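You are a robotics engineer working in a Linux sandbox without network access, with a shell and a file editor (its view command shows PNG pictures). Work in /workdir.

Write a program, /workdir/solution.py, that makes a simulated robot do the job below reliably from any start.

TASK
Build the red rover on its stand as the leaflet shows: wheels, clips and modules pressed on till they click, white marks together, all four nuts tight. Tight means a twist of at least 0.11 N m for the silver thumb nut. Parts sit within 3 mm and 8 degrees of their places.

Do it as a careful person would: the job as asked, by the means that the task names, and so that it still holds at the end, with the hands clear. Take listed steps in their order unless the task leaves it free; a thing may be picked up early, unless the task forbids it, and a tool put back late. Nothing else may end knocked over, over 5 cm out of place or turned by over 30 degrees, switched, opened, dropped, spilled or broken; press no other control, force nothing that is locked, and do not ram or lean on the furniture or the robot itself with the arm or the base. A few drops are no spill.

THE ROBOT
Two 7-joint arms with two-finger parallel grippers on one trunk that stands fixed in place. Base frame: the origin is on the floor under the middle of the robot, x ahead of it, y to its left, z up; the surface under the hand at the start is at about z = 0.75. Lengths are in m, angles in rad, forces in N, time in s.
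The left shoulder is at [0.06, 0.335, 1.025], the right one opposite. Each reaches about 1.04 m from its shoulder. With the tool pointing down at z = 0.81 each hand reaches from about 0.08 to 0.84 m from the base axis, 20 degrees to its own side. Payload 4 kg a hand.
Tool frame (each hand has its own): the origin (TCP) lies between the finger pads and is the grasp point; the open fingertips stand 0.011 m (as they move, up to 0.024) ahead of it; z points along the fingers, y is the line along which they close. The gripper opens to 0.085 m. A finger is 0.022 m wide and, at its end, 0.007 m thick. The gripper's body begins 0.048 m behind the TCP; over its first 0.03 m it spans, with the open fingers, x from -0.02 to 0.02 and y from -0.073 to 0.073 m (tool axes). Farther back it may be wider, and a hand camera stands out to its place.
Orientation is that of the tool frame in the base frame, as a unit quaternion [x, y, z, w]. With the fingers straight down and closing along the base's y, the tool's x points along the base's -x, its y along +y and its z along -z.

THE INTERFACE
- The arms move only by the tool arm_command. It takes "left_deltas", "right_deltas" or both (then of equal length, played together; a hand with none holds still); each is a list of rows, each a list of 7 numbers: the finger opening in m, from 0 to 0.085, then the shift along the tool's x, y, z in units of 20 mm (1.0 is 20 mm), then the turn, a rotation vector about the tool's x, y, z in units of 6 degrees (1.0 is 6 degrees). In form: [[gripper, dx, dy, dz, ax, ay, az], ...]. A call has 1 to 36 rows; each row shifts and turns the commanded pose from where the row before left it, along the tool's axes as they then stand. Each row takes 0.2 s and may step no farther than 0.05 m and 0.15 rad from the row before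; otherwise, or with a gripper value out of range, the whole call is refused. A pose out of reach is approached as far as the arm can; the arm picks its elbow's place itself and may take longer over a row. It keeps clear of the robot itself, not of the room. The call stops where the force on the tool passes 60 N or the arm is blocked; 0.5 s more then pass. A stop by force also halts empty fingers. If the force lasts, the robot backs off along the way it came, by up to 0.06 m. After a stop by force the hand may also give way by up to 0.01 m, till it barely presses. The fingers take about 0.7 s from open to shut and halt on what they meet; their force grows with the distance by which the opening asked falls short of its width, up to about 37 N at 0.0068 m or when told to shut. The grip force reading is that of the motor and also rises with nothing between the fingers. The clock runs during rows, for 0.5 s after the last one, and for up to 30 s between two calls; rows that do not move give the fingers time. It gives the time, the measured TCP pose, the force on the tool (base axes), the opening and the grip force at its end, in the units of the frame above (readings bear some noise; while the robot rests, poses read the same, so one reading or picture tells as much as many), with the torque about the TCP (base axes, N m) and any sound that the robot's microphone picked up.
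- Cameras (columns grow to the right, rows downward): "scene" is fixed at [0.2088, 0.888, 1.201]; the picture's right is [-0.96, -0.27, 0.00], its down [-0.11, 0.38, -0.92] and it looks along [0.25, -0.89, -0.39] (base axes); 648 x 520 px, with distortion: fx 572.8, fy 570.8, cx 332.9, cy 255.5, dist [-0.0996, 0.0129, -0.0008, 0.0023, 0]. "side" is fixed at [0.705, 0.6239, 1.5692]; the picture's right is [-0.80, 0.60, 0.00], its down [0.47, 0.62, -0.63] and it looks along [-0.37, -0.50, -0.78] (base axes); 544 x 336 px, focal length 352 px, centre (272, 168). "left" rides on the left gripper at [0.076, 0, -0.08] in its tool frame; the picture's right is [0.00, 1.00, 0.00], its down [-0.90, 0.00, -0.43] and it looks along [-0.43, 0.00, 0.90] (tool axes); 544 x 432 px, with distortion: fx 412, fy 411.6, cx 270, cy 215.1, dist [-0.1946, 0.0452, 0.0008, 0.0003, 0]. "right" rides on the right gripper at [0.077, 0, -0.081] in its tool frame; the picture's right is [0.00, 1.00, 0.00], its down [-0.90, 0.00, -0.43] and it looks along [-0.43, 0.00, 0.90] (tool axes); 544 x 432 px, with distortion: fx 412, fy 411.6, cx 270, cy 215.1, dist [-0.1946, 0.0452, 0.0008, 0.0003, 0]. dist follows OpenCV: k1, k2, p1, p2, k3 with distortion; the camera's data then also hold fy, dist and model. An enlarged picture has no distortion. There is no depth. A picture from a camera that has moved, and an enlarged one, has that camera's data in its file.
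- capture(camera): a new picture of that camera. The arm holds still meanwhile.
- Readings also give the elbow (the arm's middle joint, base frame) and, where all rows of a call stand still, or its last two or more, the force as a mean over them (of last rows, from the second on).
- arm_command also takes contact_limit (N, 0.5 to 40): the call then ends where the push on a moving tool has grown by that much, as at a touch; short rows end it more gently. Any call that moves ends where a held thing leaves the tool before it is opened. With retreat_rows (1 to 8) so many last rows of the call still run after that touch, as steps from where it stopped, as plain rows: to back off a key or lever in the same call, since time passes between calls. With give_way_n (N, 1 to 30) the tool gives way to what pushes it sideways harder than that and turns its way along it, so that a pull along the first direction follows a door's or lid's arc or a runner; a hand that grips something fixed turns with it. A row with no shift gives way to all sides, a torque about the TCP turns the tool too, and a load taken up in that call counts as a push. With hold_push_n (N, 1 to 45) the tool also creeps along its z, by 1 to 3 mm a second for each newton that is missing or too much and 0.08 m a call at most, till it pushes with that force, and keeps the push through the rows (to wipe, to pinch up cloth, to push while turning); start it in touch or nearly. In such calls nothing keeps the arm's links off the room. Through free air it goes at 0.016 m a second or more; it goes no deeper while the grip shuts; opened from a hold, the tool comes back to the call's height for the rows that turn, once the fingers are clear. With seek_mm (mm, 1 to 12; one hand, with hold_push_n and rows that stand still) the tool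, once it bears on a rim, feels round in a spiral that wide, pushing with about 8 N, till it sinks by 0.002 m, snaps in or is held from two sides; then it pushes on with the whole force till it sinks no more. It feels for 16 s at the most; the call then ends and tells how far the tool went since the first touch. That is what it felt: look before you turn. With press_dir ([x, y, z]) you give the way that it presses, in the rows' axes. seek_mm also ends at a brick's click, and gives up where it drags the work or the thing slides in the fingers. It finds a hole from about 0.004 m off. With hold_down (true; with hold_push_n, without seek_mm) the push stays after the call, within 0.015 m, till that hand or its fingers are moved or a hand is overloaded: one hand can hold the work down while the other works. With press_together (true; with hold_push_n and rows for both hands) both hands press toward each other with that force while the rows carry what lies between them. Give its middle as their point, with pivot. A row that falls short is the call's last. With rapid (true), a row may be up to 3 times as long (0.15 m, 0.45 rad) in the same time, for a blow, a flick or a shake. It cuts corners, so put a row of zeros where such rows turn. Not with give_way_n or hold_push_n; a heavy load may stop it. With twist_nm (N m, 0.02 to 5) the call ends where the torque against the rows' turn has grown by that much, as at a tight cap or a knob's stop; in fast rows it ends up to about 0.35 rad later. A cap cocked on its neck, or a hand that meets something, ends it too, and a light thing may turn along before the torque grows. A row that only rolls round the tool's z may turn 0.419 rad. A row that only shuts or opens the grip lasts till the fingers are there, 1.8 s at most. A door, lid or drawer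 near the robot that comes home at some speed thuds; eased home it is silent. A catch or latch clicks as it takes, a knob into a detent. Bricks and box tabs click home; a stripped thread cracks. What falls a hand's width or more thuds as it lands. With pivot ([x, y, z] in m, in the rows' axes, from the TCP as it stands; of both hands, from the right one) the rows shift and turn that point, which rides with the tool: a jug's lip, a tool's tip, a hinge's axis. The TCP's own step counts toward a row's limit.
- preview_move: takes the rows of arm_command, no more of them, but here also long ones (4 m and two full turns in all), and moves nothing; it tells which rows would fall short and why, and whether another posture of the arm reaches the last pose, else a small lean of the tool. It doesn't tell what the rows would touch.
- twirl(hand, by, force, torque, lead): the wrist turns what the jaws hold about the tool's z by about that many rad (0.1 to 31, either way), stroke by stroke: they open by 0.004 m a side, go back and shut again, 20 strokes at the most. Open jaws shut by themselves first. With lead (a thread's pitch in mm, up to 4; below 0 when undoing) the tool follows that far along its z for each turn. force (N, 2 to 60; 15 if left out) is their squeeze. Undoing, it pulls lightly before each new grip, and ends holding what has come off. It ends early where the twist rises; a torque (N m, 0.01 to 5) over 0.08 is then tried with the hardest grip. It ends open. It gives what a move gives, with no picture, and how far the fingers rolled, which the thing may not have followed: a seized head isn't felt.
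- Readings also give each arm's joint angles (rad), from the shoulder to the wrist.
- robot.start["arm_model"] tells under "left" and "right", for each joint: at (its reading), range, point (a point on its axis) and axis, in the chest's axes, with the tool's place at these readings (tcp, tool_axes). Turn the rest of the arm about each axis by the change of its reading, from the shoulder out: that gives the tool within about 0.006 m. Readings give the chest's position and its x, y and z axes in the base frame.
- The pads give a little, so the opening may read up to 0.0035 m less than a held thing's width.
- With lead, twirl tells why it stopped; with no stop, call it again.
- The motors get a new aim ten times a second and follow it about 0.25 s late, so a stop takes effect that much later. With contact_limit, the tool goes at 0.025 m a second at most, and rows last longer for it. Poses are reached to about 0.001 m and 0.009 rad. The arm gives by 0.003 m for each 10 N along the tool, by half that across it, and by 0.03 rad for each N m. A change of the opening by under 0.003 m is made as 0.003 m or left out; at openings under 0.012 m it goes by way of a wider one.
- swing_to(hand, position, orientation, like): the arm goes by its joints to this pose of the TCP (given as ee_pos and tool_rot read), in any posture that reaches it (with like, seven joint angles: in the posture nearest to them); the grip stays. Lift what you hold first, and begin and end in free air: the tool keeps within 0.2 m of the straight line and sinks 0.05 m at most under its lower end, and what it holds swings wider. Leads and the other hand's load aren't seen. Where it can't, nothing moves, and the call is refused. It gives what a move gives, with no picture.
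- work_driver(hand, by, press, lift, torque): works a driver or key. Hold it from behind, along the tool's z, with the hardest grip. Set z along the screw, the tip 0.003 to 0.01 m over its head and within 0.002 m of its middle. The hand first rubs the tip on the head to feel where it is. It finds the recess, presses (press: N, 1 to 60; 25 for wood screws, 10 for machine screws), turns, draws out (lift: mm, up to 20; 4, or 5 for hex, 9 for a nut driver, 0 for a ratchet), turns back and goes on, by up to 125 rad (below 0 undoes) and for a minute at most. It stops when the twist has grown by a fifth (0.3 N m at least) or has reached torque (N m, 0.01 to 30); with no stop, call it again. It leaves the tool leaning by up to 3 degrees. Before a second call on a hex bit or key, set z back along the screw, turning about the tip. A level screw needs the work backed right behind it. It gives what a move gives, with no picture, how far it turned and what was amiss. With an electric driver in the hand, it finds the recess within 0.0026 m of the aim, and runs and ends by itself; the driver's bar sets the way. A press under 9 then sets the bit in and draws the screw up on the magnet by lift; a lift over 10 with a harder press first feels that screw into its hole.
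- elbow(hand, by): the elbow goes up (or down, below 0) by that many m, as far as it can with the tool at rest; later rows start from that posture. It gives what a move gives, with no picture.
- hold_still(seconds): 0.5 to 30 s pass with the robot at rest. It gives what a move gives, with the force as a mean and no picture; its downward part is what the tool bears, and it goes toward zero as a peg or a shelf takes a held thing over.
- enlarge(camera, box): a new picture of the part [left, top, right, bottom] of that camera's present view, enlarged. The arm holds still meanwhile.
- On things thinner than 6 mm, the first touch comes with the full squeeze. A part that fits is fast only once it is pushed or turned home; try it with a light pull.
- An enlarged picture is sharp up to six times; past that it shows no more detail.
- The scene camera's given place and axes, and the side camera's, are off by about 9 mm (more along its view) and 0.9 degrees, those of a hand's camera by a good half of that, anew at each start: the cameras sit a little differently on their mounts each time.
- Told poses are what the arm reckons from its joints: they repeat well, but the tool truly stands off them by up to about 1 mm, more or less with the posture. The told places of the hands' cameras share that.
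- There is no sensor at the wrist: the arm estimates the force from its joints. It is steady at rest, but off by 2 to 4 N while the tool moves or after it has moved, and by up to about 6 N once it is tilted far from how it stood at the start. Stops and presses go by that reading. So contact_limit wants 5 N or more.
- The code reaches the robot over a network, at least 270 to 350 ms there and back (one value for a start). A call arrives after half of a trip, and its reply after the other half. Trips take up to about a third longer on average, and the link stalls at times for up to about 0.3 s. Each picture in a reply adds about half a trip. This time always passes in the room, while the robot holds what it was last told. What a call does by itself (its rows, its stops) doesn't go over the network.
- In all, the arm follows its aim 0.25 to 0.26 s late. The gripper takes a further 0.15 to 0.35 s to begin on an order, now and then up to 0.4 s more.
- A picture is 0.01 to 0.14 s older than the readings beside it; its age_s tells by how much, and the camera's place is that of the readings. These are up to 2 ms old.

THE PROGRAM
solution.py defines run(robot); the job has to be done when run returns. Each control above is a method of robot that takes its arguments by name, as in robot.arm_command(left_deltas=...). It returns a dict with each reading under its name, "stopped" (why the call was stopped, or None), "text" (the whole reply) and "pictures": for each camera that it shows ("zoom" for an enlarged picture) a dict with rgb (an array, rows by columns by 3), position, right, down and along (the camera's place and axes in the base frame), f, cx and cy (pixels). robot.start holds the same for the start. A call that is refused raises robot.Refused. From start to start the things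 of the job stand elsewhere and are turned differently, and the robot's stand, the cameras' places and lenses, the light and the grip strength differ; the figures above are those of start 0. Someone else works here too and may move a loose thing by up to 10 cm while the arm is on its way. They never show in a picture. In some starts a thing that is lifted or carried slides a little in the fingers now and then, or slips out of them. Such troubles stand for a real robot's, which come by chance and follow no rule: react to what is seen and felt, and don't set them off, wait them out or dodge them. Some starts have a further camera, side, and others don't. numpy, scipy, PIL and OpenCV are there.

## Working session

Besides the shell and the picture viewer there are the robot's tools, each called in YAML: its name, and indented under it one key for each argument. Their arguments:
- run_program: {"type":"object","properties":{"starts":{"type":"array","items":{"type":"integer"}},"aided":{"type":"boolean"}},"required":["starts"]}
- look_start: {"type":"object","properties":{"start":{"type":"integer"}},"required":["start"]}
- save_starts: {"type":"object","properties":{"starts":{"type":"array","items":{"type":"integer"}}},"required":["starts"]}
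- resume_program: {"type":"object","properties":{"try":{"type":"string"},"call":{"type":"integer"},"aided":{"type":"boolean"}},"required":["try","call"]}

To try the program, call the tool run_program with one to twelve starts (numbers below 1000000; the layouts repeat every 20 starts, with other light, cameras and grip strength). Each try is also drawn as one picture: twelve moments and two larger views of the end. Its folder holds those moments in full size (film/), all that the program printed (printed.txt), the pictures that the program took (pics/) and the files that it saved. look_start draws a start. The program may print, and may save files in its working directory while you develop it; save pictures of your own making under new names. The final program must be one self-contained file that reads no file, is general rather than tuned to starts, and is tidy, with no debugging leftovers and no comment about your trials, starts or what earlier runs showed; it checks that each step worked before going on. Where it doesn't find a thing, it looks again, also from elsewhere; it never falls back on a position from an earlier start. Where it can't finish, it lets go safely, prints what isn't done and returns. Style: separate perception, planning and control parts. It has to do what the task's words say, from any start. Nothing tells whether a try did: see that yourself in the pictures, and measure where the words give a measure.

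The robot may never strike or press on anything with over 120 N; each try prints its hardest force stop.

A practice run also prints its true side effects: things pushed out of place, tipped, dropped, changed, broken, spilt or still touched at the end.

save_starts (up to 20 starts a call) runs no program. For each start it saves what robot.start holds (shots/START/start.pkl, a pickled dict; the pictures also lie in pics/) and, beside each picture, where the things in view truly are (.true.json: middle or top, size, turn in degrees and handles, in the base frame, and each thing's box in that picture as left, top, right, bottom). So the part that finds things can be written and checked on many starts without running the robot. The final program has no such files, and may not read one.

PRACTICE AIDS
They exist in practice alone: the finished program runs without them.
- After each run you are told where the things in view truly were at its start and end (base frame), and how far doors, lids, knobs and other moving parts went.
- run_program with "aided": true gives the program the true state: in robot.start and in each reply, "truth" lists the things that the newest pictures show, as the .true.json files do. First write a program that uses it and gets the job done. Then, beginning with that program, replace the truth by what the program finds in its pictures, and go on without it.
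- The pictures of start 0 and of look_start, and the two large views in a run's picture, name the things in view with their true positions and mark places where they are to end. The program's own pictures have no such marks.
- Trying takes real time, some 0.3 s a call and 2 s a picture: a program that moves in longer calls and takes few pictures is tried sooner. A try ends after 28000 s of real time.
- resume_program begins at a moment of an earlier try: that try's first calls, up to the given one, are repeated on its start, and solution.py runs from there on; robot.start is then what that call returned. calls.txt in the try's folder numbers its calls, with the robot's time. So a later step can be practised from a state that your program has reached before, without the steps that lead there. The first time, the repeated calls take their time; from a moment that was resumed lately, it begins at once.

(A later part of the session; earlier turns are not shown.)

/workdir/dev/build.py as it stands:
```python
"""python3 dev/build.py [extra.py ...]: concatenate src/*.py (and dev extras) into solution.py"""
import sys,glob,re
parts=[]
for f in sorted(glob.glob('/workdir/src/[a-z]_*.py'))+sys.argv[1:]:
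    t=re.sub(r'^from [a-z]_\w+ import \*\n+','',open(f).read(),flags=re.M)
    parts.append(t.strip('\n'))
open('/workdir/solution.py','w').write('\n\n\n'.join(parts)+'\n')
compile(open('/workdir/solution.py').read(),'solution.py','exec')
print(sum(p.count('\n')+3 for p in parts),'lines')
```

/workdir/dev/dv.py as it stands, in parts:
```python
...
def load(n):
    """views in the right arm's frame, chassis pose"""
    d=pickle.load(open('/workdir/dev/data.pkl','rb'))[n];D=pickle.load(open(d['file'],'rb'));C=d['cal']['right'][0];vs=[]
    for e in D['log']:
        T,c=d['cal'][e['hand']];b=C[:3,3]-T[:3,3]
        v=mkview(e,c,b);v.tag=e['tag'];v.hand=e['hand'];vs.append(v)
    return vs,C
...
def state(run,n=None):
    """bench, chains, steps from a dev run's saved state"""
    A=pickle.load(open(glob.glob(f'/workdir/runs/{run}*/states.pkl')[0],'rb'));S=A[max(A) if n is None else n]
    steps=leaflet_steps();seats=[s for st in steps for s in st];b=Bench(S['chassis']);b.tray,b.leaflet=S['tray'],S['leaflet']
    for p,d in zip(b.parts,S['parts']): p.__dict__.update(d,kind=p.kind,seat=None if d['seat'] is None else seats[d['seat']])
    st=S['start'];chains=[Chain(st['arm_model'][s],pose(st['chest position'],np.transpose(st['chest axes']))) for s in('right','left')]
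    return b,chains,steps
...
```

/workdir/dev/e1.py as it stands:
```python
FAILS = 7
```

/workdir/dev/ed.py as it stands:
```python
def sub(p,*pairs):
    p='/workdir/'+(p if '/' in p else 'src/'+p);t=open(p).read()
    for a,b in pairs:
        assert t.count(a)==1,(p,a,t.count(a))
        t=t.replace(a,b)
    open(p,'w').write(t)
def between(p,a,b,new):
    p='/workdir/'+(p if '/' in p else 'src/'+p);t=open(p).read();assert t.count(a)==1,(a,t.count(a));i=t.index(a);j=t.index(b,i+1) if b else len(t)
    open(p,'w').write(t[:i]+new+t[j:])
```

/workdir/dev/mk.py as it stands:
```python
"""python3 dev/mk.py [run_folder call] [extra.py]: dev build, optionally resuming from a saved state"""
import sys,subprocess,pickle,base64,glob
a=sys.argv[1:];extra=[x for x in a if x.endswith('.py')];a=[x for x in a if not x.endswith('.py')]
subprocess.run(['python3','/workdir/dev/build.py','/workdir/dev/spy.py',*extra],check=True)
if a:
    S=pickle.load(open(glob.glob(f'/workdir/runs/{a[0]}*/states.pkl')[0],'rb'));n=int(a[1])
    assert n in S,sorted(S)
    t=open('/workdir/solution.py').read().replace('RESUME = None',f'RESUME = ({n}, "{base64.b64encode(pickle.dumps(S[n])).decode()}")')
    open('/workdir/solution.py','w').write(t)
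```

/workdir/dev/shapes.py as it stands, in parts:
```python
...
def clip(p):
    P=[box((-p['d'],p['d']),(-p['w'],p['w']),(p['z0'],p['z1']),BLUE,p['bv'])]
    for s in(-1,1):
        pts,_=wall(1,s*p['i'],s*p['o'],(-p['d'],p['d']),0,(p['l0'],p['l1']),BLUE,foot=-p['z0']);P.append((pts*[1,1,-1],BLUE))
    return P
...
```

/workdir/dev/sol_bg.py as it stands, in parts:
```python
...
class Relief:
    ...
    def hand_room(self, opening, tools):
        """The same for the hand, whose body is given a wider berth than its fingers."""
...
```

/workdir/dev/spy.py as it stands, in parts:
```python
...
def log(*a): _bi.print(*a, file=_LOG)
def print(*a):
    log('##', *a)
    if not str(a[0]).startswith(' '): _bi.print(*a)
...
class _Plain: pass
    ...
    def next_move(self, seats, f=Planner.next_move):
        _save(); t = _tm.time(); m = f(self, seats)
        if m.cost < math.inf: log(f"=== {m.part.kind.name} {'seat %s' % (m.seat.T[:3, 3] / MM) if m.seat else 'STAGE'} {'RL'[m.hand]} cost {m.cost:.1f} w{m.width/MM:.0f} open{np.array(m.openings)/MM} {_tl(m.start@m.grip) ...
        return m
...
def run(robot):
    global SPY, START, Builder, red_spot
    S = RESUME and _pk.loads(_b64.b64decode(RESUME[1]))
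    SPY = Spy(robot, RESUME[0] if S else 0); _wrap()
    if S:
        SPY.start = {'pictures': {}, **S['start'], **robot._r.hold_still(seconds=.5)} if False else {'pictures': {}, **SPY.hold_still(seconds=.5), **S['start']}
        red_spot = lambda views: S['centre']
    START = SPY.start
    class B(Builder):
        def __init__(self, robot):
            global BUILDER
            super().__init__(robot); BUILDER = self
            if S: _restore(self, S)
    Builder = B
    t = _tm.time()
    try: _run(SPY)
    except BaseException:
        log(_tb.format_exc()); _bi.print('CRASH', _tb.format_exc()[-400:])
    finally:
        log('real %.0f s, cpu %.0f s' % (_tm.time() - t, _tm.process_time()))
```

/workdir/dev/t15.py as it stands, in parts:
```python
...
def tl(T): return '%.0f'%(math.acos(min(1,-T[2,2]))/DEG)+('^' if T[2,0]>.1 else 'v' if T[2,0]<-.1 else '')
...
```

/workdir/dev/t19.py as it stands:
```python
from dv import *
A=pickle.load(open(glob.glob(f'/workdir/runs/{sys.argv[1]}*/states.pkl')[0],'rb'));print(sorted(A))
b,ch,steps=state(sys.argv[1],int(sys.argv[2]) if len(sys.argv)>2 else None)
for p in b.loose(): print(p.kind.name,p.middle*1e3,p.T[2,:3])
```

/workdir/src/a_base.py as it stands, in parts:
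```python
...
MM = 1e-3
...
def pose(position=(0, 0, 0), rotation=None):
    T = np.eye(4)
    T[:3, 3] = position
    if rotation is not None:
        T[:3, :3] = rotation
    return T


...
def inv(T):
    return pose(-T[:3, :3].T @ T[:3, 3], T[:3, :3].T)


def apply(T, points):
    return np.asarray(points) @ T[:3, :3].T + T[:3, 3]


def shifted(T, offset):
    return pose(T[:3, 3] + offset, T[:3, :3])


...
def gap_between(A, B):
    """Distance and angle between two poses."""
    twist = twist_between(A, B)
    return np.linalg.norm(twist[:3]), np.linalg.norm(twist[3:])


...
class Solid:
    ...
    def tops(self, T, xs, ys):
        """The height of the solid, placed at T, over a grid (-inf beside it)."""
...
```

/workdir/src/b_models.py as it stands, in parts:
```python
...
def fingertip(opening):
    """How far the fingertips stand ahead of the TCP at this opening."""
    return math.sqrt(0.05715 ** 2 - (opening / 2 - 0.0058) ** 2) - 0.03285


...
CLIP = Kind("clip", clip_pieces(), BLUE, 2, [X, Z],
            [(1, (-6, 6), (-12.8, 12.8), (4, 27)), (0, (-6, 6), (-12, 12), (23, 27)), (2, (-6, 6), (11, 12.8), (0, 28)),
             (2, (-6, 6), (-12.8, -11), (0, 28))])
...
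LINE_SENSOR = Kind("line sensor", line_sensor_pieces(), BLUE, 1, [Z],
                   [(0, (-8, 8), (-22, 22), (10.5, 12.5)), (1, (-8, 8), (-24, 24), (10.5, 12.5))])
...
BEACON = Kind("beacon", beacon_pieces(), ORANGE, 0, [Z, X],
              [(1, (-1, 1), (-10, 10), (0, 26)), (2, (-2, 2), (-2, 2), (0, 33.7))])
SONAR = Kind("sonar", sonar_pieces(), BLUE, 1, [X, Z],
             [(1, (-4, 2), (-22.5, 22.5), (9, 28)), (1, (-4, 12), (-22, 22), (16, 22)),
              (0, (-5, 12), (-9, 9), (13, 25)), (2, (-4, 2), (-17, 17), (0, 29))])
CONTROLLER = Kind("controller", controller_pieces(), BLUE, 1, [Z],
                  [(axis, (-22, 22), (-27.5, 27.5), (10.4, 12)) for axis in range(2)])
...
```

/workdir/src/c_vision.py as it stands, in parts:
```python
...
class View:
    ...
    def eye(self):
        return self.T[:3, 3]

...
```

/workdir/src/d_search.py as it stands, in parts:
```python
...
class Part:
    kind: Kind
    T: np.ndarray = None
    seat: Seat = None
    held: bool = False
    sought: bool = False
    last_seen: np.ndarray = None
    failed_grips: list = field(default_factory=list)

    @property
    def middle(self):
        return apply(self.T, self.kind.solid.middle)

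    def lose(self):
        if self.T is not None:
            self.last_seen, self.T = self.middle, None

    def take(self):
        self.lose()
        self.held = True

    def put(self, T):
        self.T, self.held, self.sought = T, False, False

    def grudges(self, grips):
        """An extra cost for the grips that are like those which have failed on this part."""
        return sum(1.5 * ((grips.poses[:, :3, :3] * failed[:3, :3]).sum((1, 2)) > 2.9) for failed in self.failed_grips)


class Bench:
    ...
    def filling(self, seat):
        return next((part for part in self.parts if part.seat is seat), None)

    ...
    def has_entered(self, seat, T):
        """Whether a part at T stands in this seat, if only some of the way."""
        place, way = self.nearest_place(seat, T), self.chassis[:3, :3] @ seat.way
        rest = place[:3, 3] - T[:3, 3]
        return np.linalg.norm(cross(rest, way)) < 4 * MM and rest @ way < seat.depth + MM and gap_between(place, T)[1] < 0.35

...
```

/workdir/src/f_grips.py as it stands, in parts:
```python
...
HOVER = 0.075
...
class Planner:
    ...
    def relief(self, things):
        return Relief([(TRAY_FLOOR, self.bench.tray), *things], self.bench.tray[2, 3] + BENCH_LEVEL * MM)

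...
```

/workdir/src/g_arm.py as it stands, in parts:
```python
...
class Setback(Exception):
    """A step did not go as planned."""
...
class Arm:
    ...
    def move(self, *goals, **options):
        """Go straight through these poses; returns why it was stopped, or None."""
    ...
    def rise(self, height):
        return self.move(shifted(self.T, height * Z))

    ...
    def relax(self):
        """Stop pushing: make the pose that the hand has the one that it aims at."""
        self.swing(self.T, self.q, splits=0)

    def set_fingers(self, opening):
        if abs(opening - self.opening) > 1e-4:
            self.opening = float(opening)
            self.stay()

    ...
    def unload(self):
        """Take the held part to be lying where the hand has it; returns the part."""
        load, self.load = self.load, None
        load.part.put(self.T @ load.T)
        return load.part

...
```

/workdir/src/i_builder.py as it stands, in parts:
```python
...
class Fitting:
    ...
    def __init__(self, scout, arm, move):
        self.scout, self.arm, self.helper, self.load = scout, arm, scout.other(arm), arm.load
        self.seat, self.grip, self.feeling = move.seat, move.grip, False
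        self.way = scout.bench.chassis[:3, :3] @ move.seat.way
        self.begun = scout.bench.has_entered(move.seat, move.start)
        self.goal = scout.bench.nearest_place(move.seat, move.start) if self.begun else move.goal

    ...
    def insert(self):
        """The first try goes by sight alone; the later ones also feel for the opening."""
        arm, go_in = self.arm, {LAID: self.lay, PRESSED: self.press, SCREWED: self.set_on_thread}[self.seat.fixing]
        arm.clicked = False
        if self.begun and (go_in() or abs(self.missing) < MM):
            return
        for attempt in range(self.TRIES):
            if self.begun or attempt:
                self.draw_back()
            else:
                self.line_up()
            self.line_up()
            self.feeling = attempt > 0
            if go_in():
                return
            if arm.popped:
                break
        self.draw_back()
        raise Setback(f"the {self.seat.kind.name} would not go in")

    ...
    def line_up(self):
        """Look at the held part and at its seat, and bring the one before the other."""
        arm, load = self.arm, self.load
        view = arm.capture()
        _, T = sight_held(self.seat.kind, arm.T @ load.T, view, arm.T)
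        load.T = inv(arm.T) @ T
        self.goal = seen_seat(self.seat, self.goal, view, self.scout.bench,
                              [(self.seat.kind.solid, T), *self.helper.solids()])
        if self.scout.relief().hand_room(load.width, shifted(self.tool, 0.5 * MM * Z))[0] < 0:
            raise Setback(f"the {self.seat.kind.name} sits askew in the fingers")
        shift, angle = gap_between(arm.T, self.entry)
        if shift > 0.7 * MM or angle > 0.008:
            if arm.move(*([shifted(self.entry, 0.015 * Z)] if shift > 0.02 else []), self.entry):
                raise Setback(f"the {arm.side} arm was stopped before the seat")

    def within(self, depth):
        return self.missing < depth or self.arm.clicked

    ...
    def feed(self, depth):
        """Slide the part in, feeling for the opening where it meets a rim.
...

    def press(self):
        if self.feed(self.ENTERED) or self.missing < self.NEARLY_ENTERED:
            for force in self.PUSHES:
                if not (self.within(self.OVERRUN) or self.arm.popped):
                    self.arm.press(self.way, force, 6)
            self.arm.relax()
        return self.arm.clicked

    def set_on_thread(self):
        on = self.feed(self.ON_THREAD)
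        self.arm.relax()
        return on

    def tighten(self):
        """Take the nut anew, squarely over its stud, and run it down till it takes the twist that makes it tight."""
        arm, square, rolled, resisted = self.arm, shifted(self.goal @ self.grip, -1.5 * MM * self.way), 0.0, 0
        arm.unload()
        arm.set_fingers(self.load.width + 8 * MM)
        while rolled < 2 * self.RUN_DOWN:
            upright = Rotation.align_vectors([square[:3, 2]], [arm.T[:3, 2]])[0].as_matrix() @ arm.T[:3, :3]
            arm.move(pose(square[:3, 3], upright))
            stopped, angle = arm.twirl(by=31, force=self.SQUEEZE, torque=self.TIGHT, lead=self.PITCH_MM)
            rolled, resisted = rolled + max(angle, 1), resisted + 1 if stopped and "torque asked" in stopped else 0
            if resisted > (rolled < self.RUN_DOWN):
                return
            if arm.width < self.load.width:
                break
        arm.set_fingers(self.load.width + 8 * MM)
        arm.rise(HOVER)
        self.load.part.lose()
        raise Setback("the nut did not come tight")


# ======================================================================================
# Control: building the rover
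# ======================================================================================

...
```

```bash
cd /workdir/dev; cat > /tmp/e.py <<'EOF'
import sys; sys.path.insert(0,'/workdir/dev')
from ed import *
sub('i_builder.py',('''        if self.scout.relief().hand_room(load.width, shifted(self.tool, 0.5 * MM * Z))[0] < 0:
            raise Setback(f"the {self.seat.kind.name} sits askew in the fingers")
''',''),
("self.seat, self.grip, self.feeling = move.seat, move.grip, False","self.seat, self.grip, self.opening, self.feeling = move.seat, move.grip, move.openings[1], False"),
("        if self.begun and (go_in() or abs(self.missing) < MM):","        if self.begun and go_in():"))
between('i_builder.py','    def press(self):','    def set_on_thread','''    def press(self):
        """Press the part on till it clicks; one that has done so before may have stayed fast."""
        arm, part = self.arm, self.load.part
        if self.feed(self.ENTERED) or self.missing < self.NEARLY_ENTERED:
            self.push()
            if not (arm.clicked or arm.popped or self.seat.sideways) and self.missing < self.ENTERED:
                self.push_with_fingertips()
        part.clicked = arm.clicked or (part.clicked and self.missing < self.HOME)
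        if not (part.clicked or arm.load):
            arm.rise(HOVER)
            raise Setback(f"the {part.kind.name} did not click")
        return part.clicked

    def push(self):
        for force in self.PUSHES:
            if not (self.within(self.OVERRUN) or self.arm.popped):
                self.arm.press(self.way, force, 6)
        self.arm.relax()

    def push_with_fingertips(self):
        """Let go of the part, in case the fingers bear on something beside it, and push on its top."""
        arm, solid, R = self.arm, self.seat.kind.solid, self.arm.T[:3, :3]
        top = apply(self.goal, [*solid.middle[:2], solid.tops(np.eye(4), *solid.middle[:2, None]).max()])
        touch = pose(top - R @ [8 * MM * np.clip(-10 * R[2, 0], -1, 1), 0, fingertip(0)], R)
        if self.scout.relief().hand_room(0, touch)[0] < 0:
            return
        arm.unload()
        self.load.T = inv(touch) @ self.goal
        arm.set_fingers(self.opening)
        arm.rise(0.045)
        arm.set_fingers(0)
        if not arm.move(shifted(touch, 8 * MM * Z), contact_limit=self.TOUCH):
            arm.move(touch, contact_limit=self.TOUCH)
            self.push()

''')
sub('d_search.py',("    sought: bool = False\n","    sought: bool = False\n    clicked: bool = False\n"))
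EOF
python3 /tmp/e.py && cd /workdir && python3 dev/build.py && grep -n "def tops" -A22 src/a_base.py; cd dev; python3 - <<'EOF'
from dv import *
for k in (CLIP,LINE_SENSOR,BEACON,SONAR,CONTROLLER):
    s=k.solid;print(k.name,s.middle/MM,s.tops(np.eye(4),*s.middle[:2,None])/MM)
b,chains,steps=state('021_start18',284)if 0 else state('021_start18')
EOF
```

```text
2468 lines
199:    def tops(self, T, xs, ys):
200-        """The height of the solid, placed at T, over a grid (-inf beside it)."""
201-        planes = (self.planes @ inv(T)).astype(np.float32)
202-        planes[np.abs(planes[:, 2]) < 1e-6, 2] = 1e-6
203-        heights = np.full((len(xs), len(ys)), -np.inf, np.float32)
204-        for piece in np.split(planes, self.starts[1:]):
205-            top, bottom = np.full((2, *heights.shape), np.inf, np.float32) * np.float32([[[1]], [[-1]]])
206-            for a, b, c, d in piece:
207-                level = np.add.outer(np.float32(xs) * (-a / c), (np.float32(ys) * b + d) / -c)
208-                top, bottom = (np.minimum(top, level), bottom) if c > 0 else (top, np.maximum(bottom, level))
209-            np.maximum(heights, np.where(top >= bottom, top, -np.inf), out=heights)
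210-        return heights
211-
212-    def box_distance(self, points):
213-        """Distance of points from the bounding box."""
214-        return np.linalg.norm(np.maximum(np.abs(points - self.middle) - (self.high - self.middle), 0), axis=1)
215-
216-    def box_gap(self, other, T):
217-        """A lower bound on the distance from another solid that stands at T in this one's frame."""
218-        reach = self.high - self.middle + np.abs(T[:3, :3]) @ (other.high - other.middle)
219-        return (np.abs(apply(T, other.middle) - self.middle) - reach).max()
220-
221-
clip [ 0.  0. 14.] [[28.]]
line sensor [0.   0.   8.15] [[16.3]]
beacon [ 0.    0.   16.85] [[33.7]]
sonar [ 3.55  0.   14.6 ] [[8.]]
controller [0. 0. 9.] [[14.]]
```

```bash
cd /workdir/dev; export OMP_NUM_THREADS=1; cat > /tmp/e.py <<'EOF'
import sys; sys.path.insert(0,'/workdir/dev')
from ed import *
sub('i_builder.py',("top = apply(self.goal, [*solid.middle[:2], solid.tops(np.eye(4), *solid.middle[:2, None]).max()])","top = apply(self.goal, solid.tops(np.eye(4), [0], [0]).item() * Z)"))
sub('dev/spy.py',("log('real %.0f s, cpu %.0f s' % (_tm.time() - t, _tm.process_time()))","import resource; log('real %.0f s, cpu %.0f s, rss %.0f' % (_tm.time() - t, _tm.process_time(), resource.getrusage(0).ru_maxrss / 1e3))"))
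EOF
python3 /tmp/e.py && cd /workdir && python3 dev/build.py && cd dev && python3 t19.py 021_start18 | head -5; python3 - <<'EOF'
from dv import *
from t15 import tl
A=pickle.load(open('/workdir/runs/021_start18/states.pkl','rb'));print(sorted(A))
n=min(k for k in A if k>340)
for i in (0,1):
    b,chains,steps=state('021_start18',n);P=Planner(b,chains)
    p=b.filling(steps[1][i]);p.seat=None
    m=P.next_move([steps[1][i]]);print(m.cost,m.width,m.hand,tl(m.start@m.grip),tl(m.goal@m.grip),b.has_entered(m.seat,m.start),gap_between(m.start,m.goal))
EOF
python3 t15.py 0 13
```

```text
2468 lines
[66, 92, 108, 134, 192, 198, 223, 250, 283, 301, 343, 365, 398, 421, 442, 471, 498, 520, 557, 594, 638, 654, 683, 711, 715, 724, 733, 742, 751, 760]
controller [ 468.85  -332.682  763.645] [ 0. -0.  1.]
sonar [ 295.525 -336.743  758.046] [ 1. -0. -0.]
[66, 92, 108, 134, 192, 198, 223, 250, 283, 301, 343, 365, 398, 421, 442, 471, 498, 520, 557, 594, 638, 654, 683, 711, 715, 724, 733, 742, 751, 760]
4.468722084526918 0.012 0 15v 15v True (np.float64(0.0), np.float64(0.0))
4.468722084526918 0.012 0 15^ 15^ True (np.float64(0.0), np.float64(0.0))
0 44s motor R 4.7 w65 45^>45v | motor* L 7.9 w65 0>0 (14s) | sonar* R 5.3 w44 45v>45^
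13 48s motor R 4.7 w65 30^>60v | motor* R 7.5 w22 0>0 (16s) | clip L 4.8 w26 45^>45v | clip* R 8.6 w26 0>0 | clip L 4.8 w26 45^>45v | nut* R 6.4 w22 14>15v | sonar* R 6.0 w44 45v>45^
peak 189.428
```

```bash
cd /workdir; echo "FAILS = 10" > dev/e1.py; python3 dev/mk.py dev/e1.py
free -m
```

```text
2597 lines
               total        used        free      shared  buff/cache   available
Mem:            3984         381        3453          13         371        3603
Swap:              0           0           0
```

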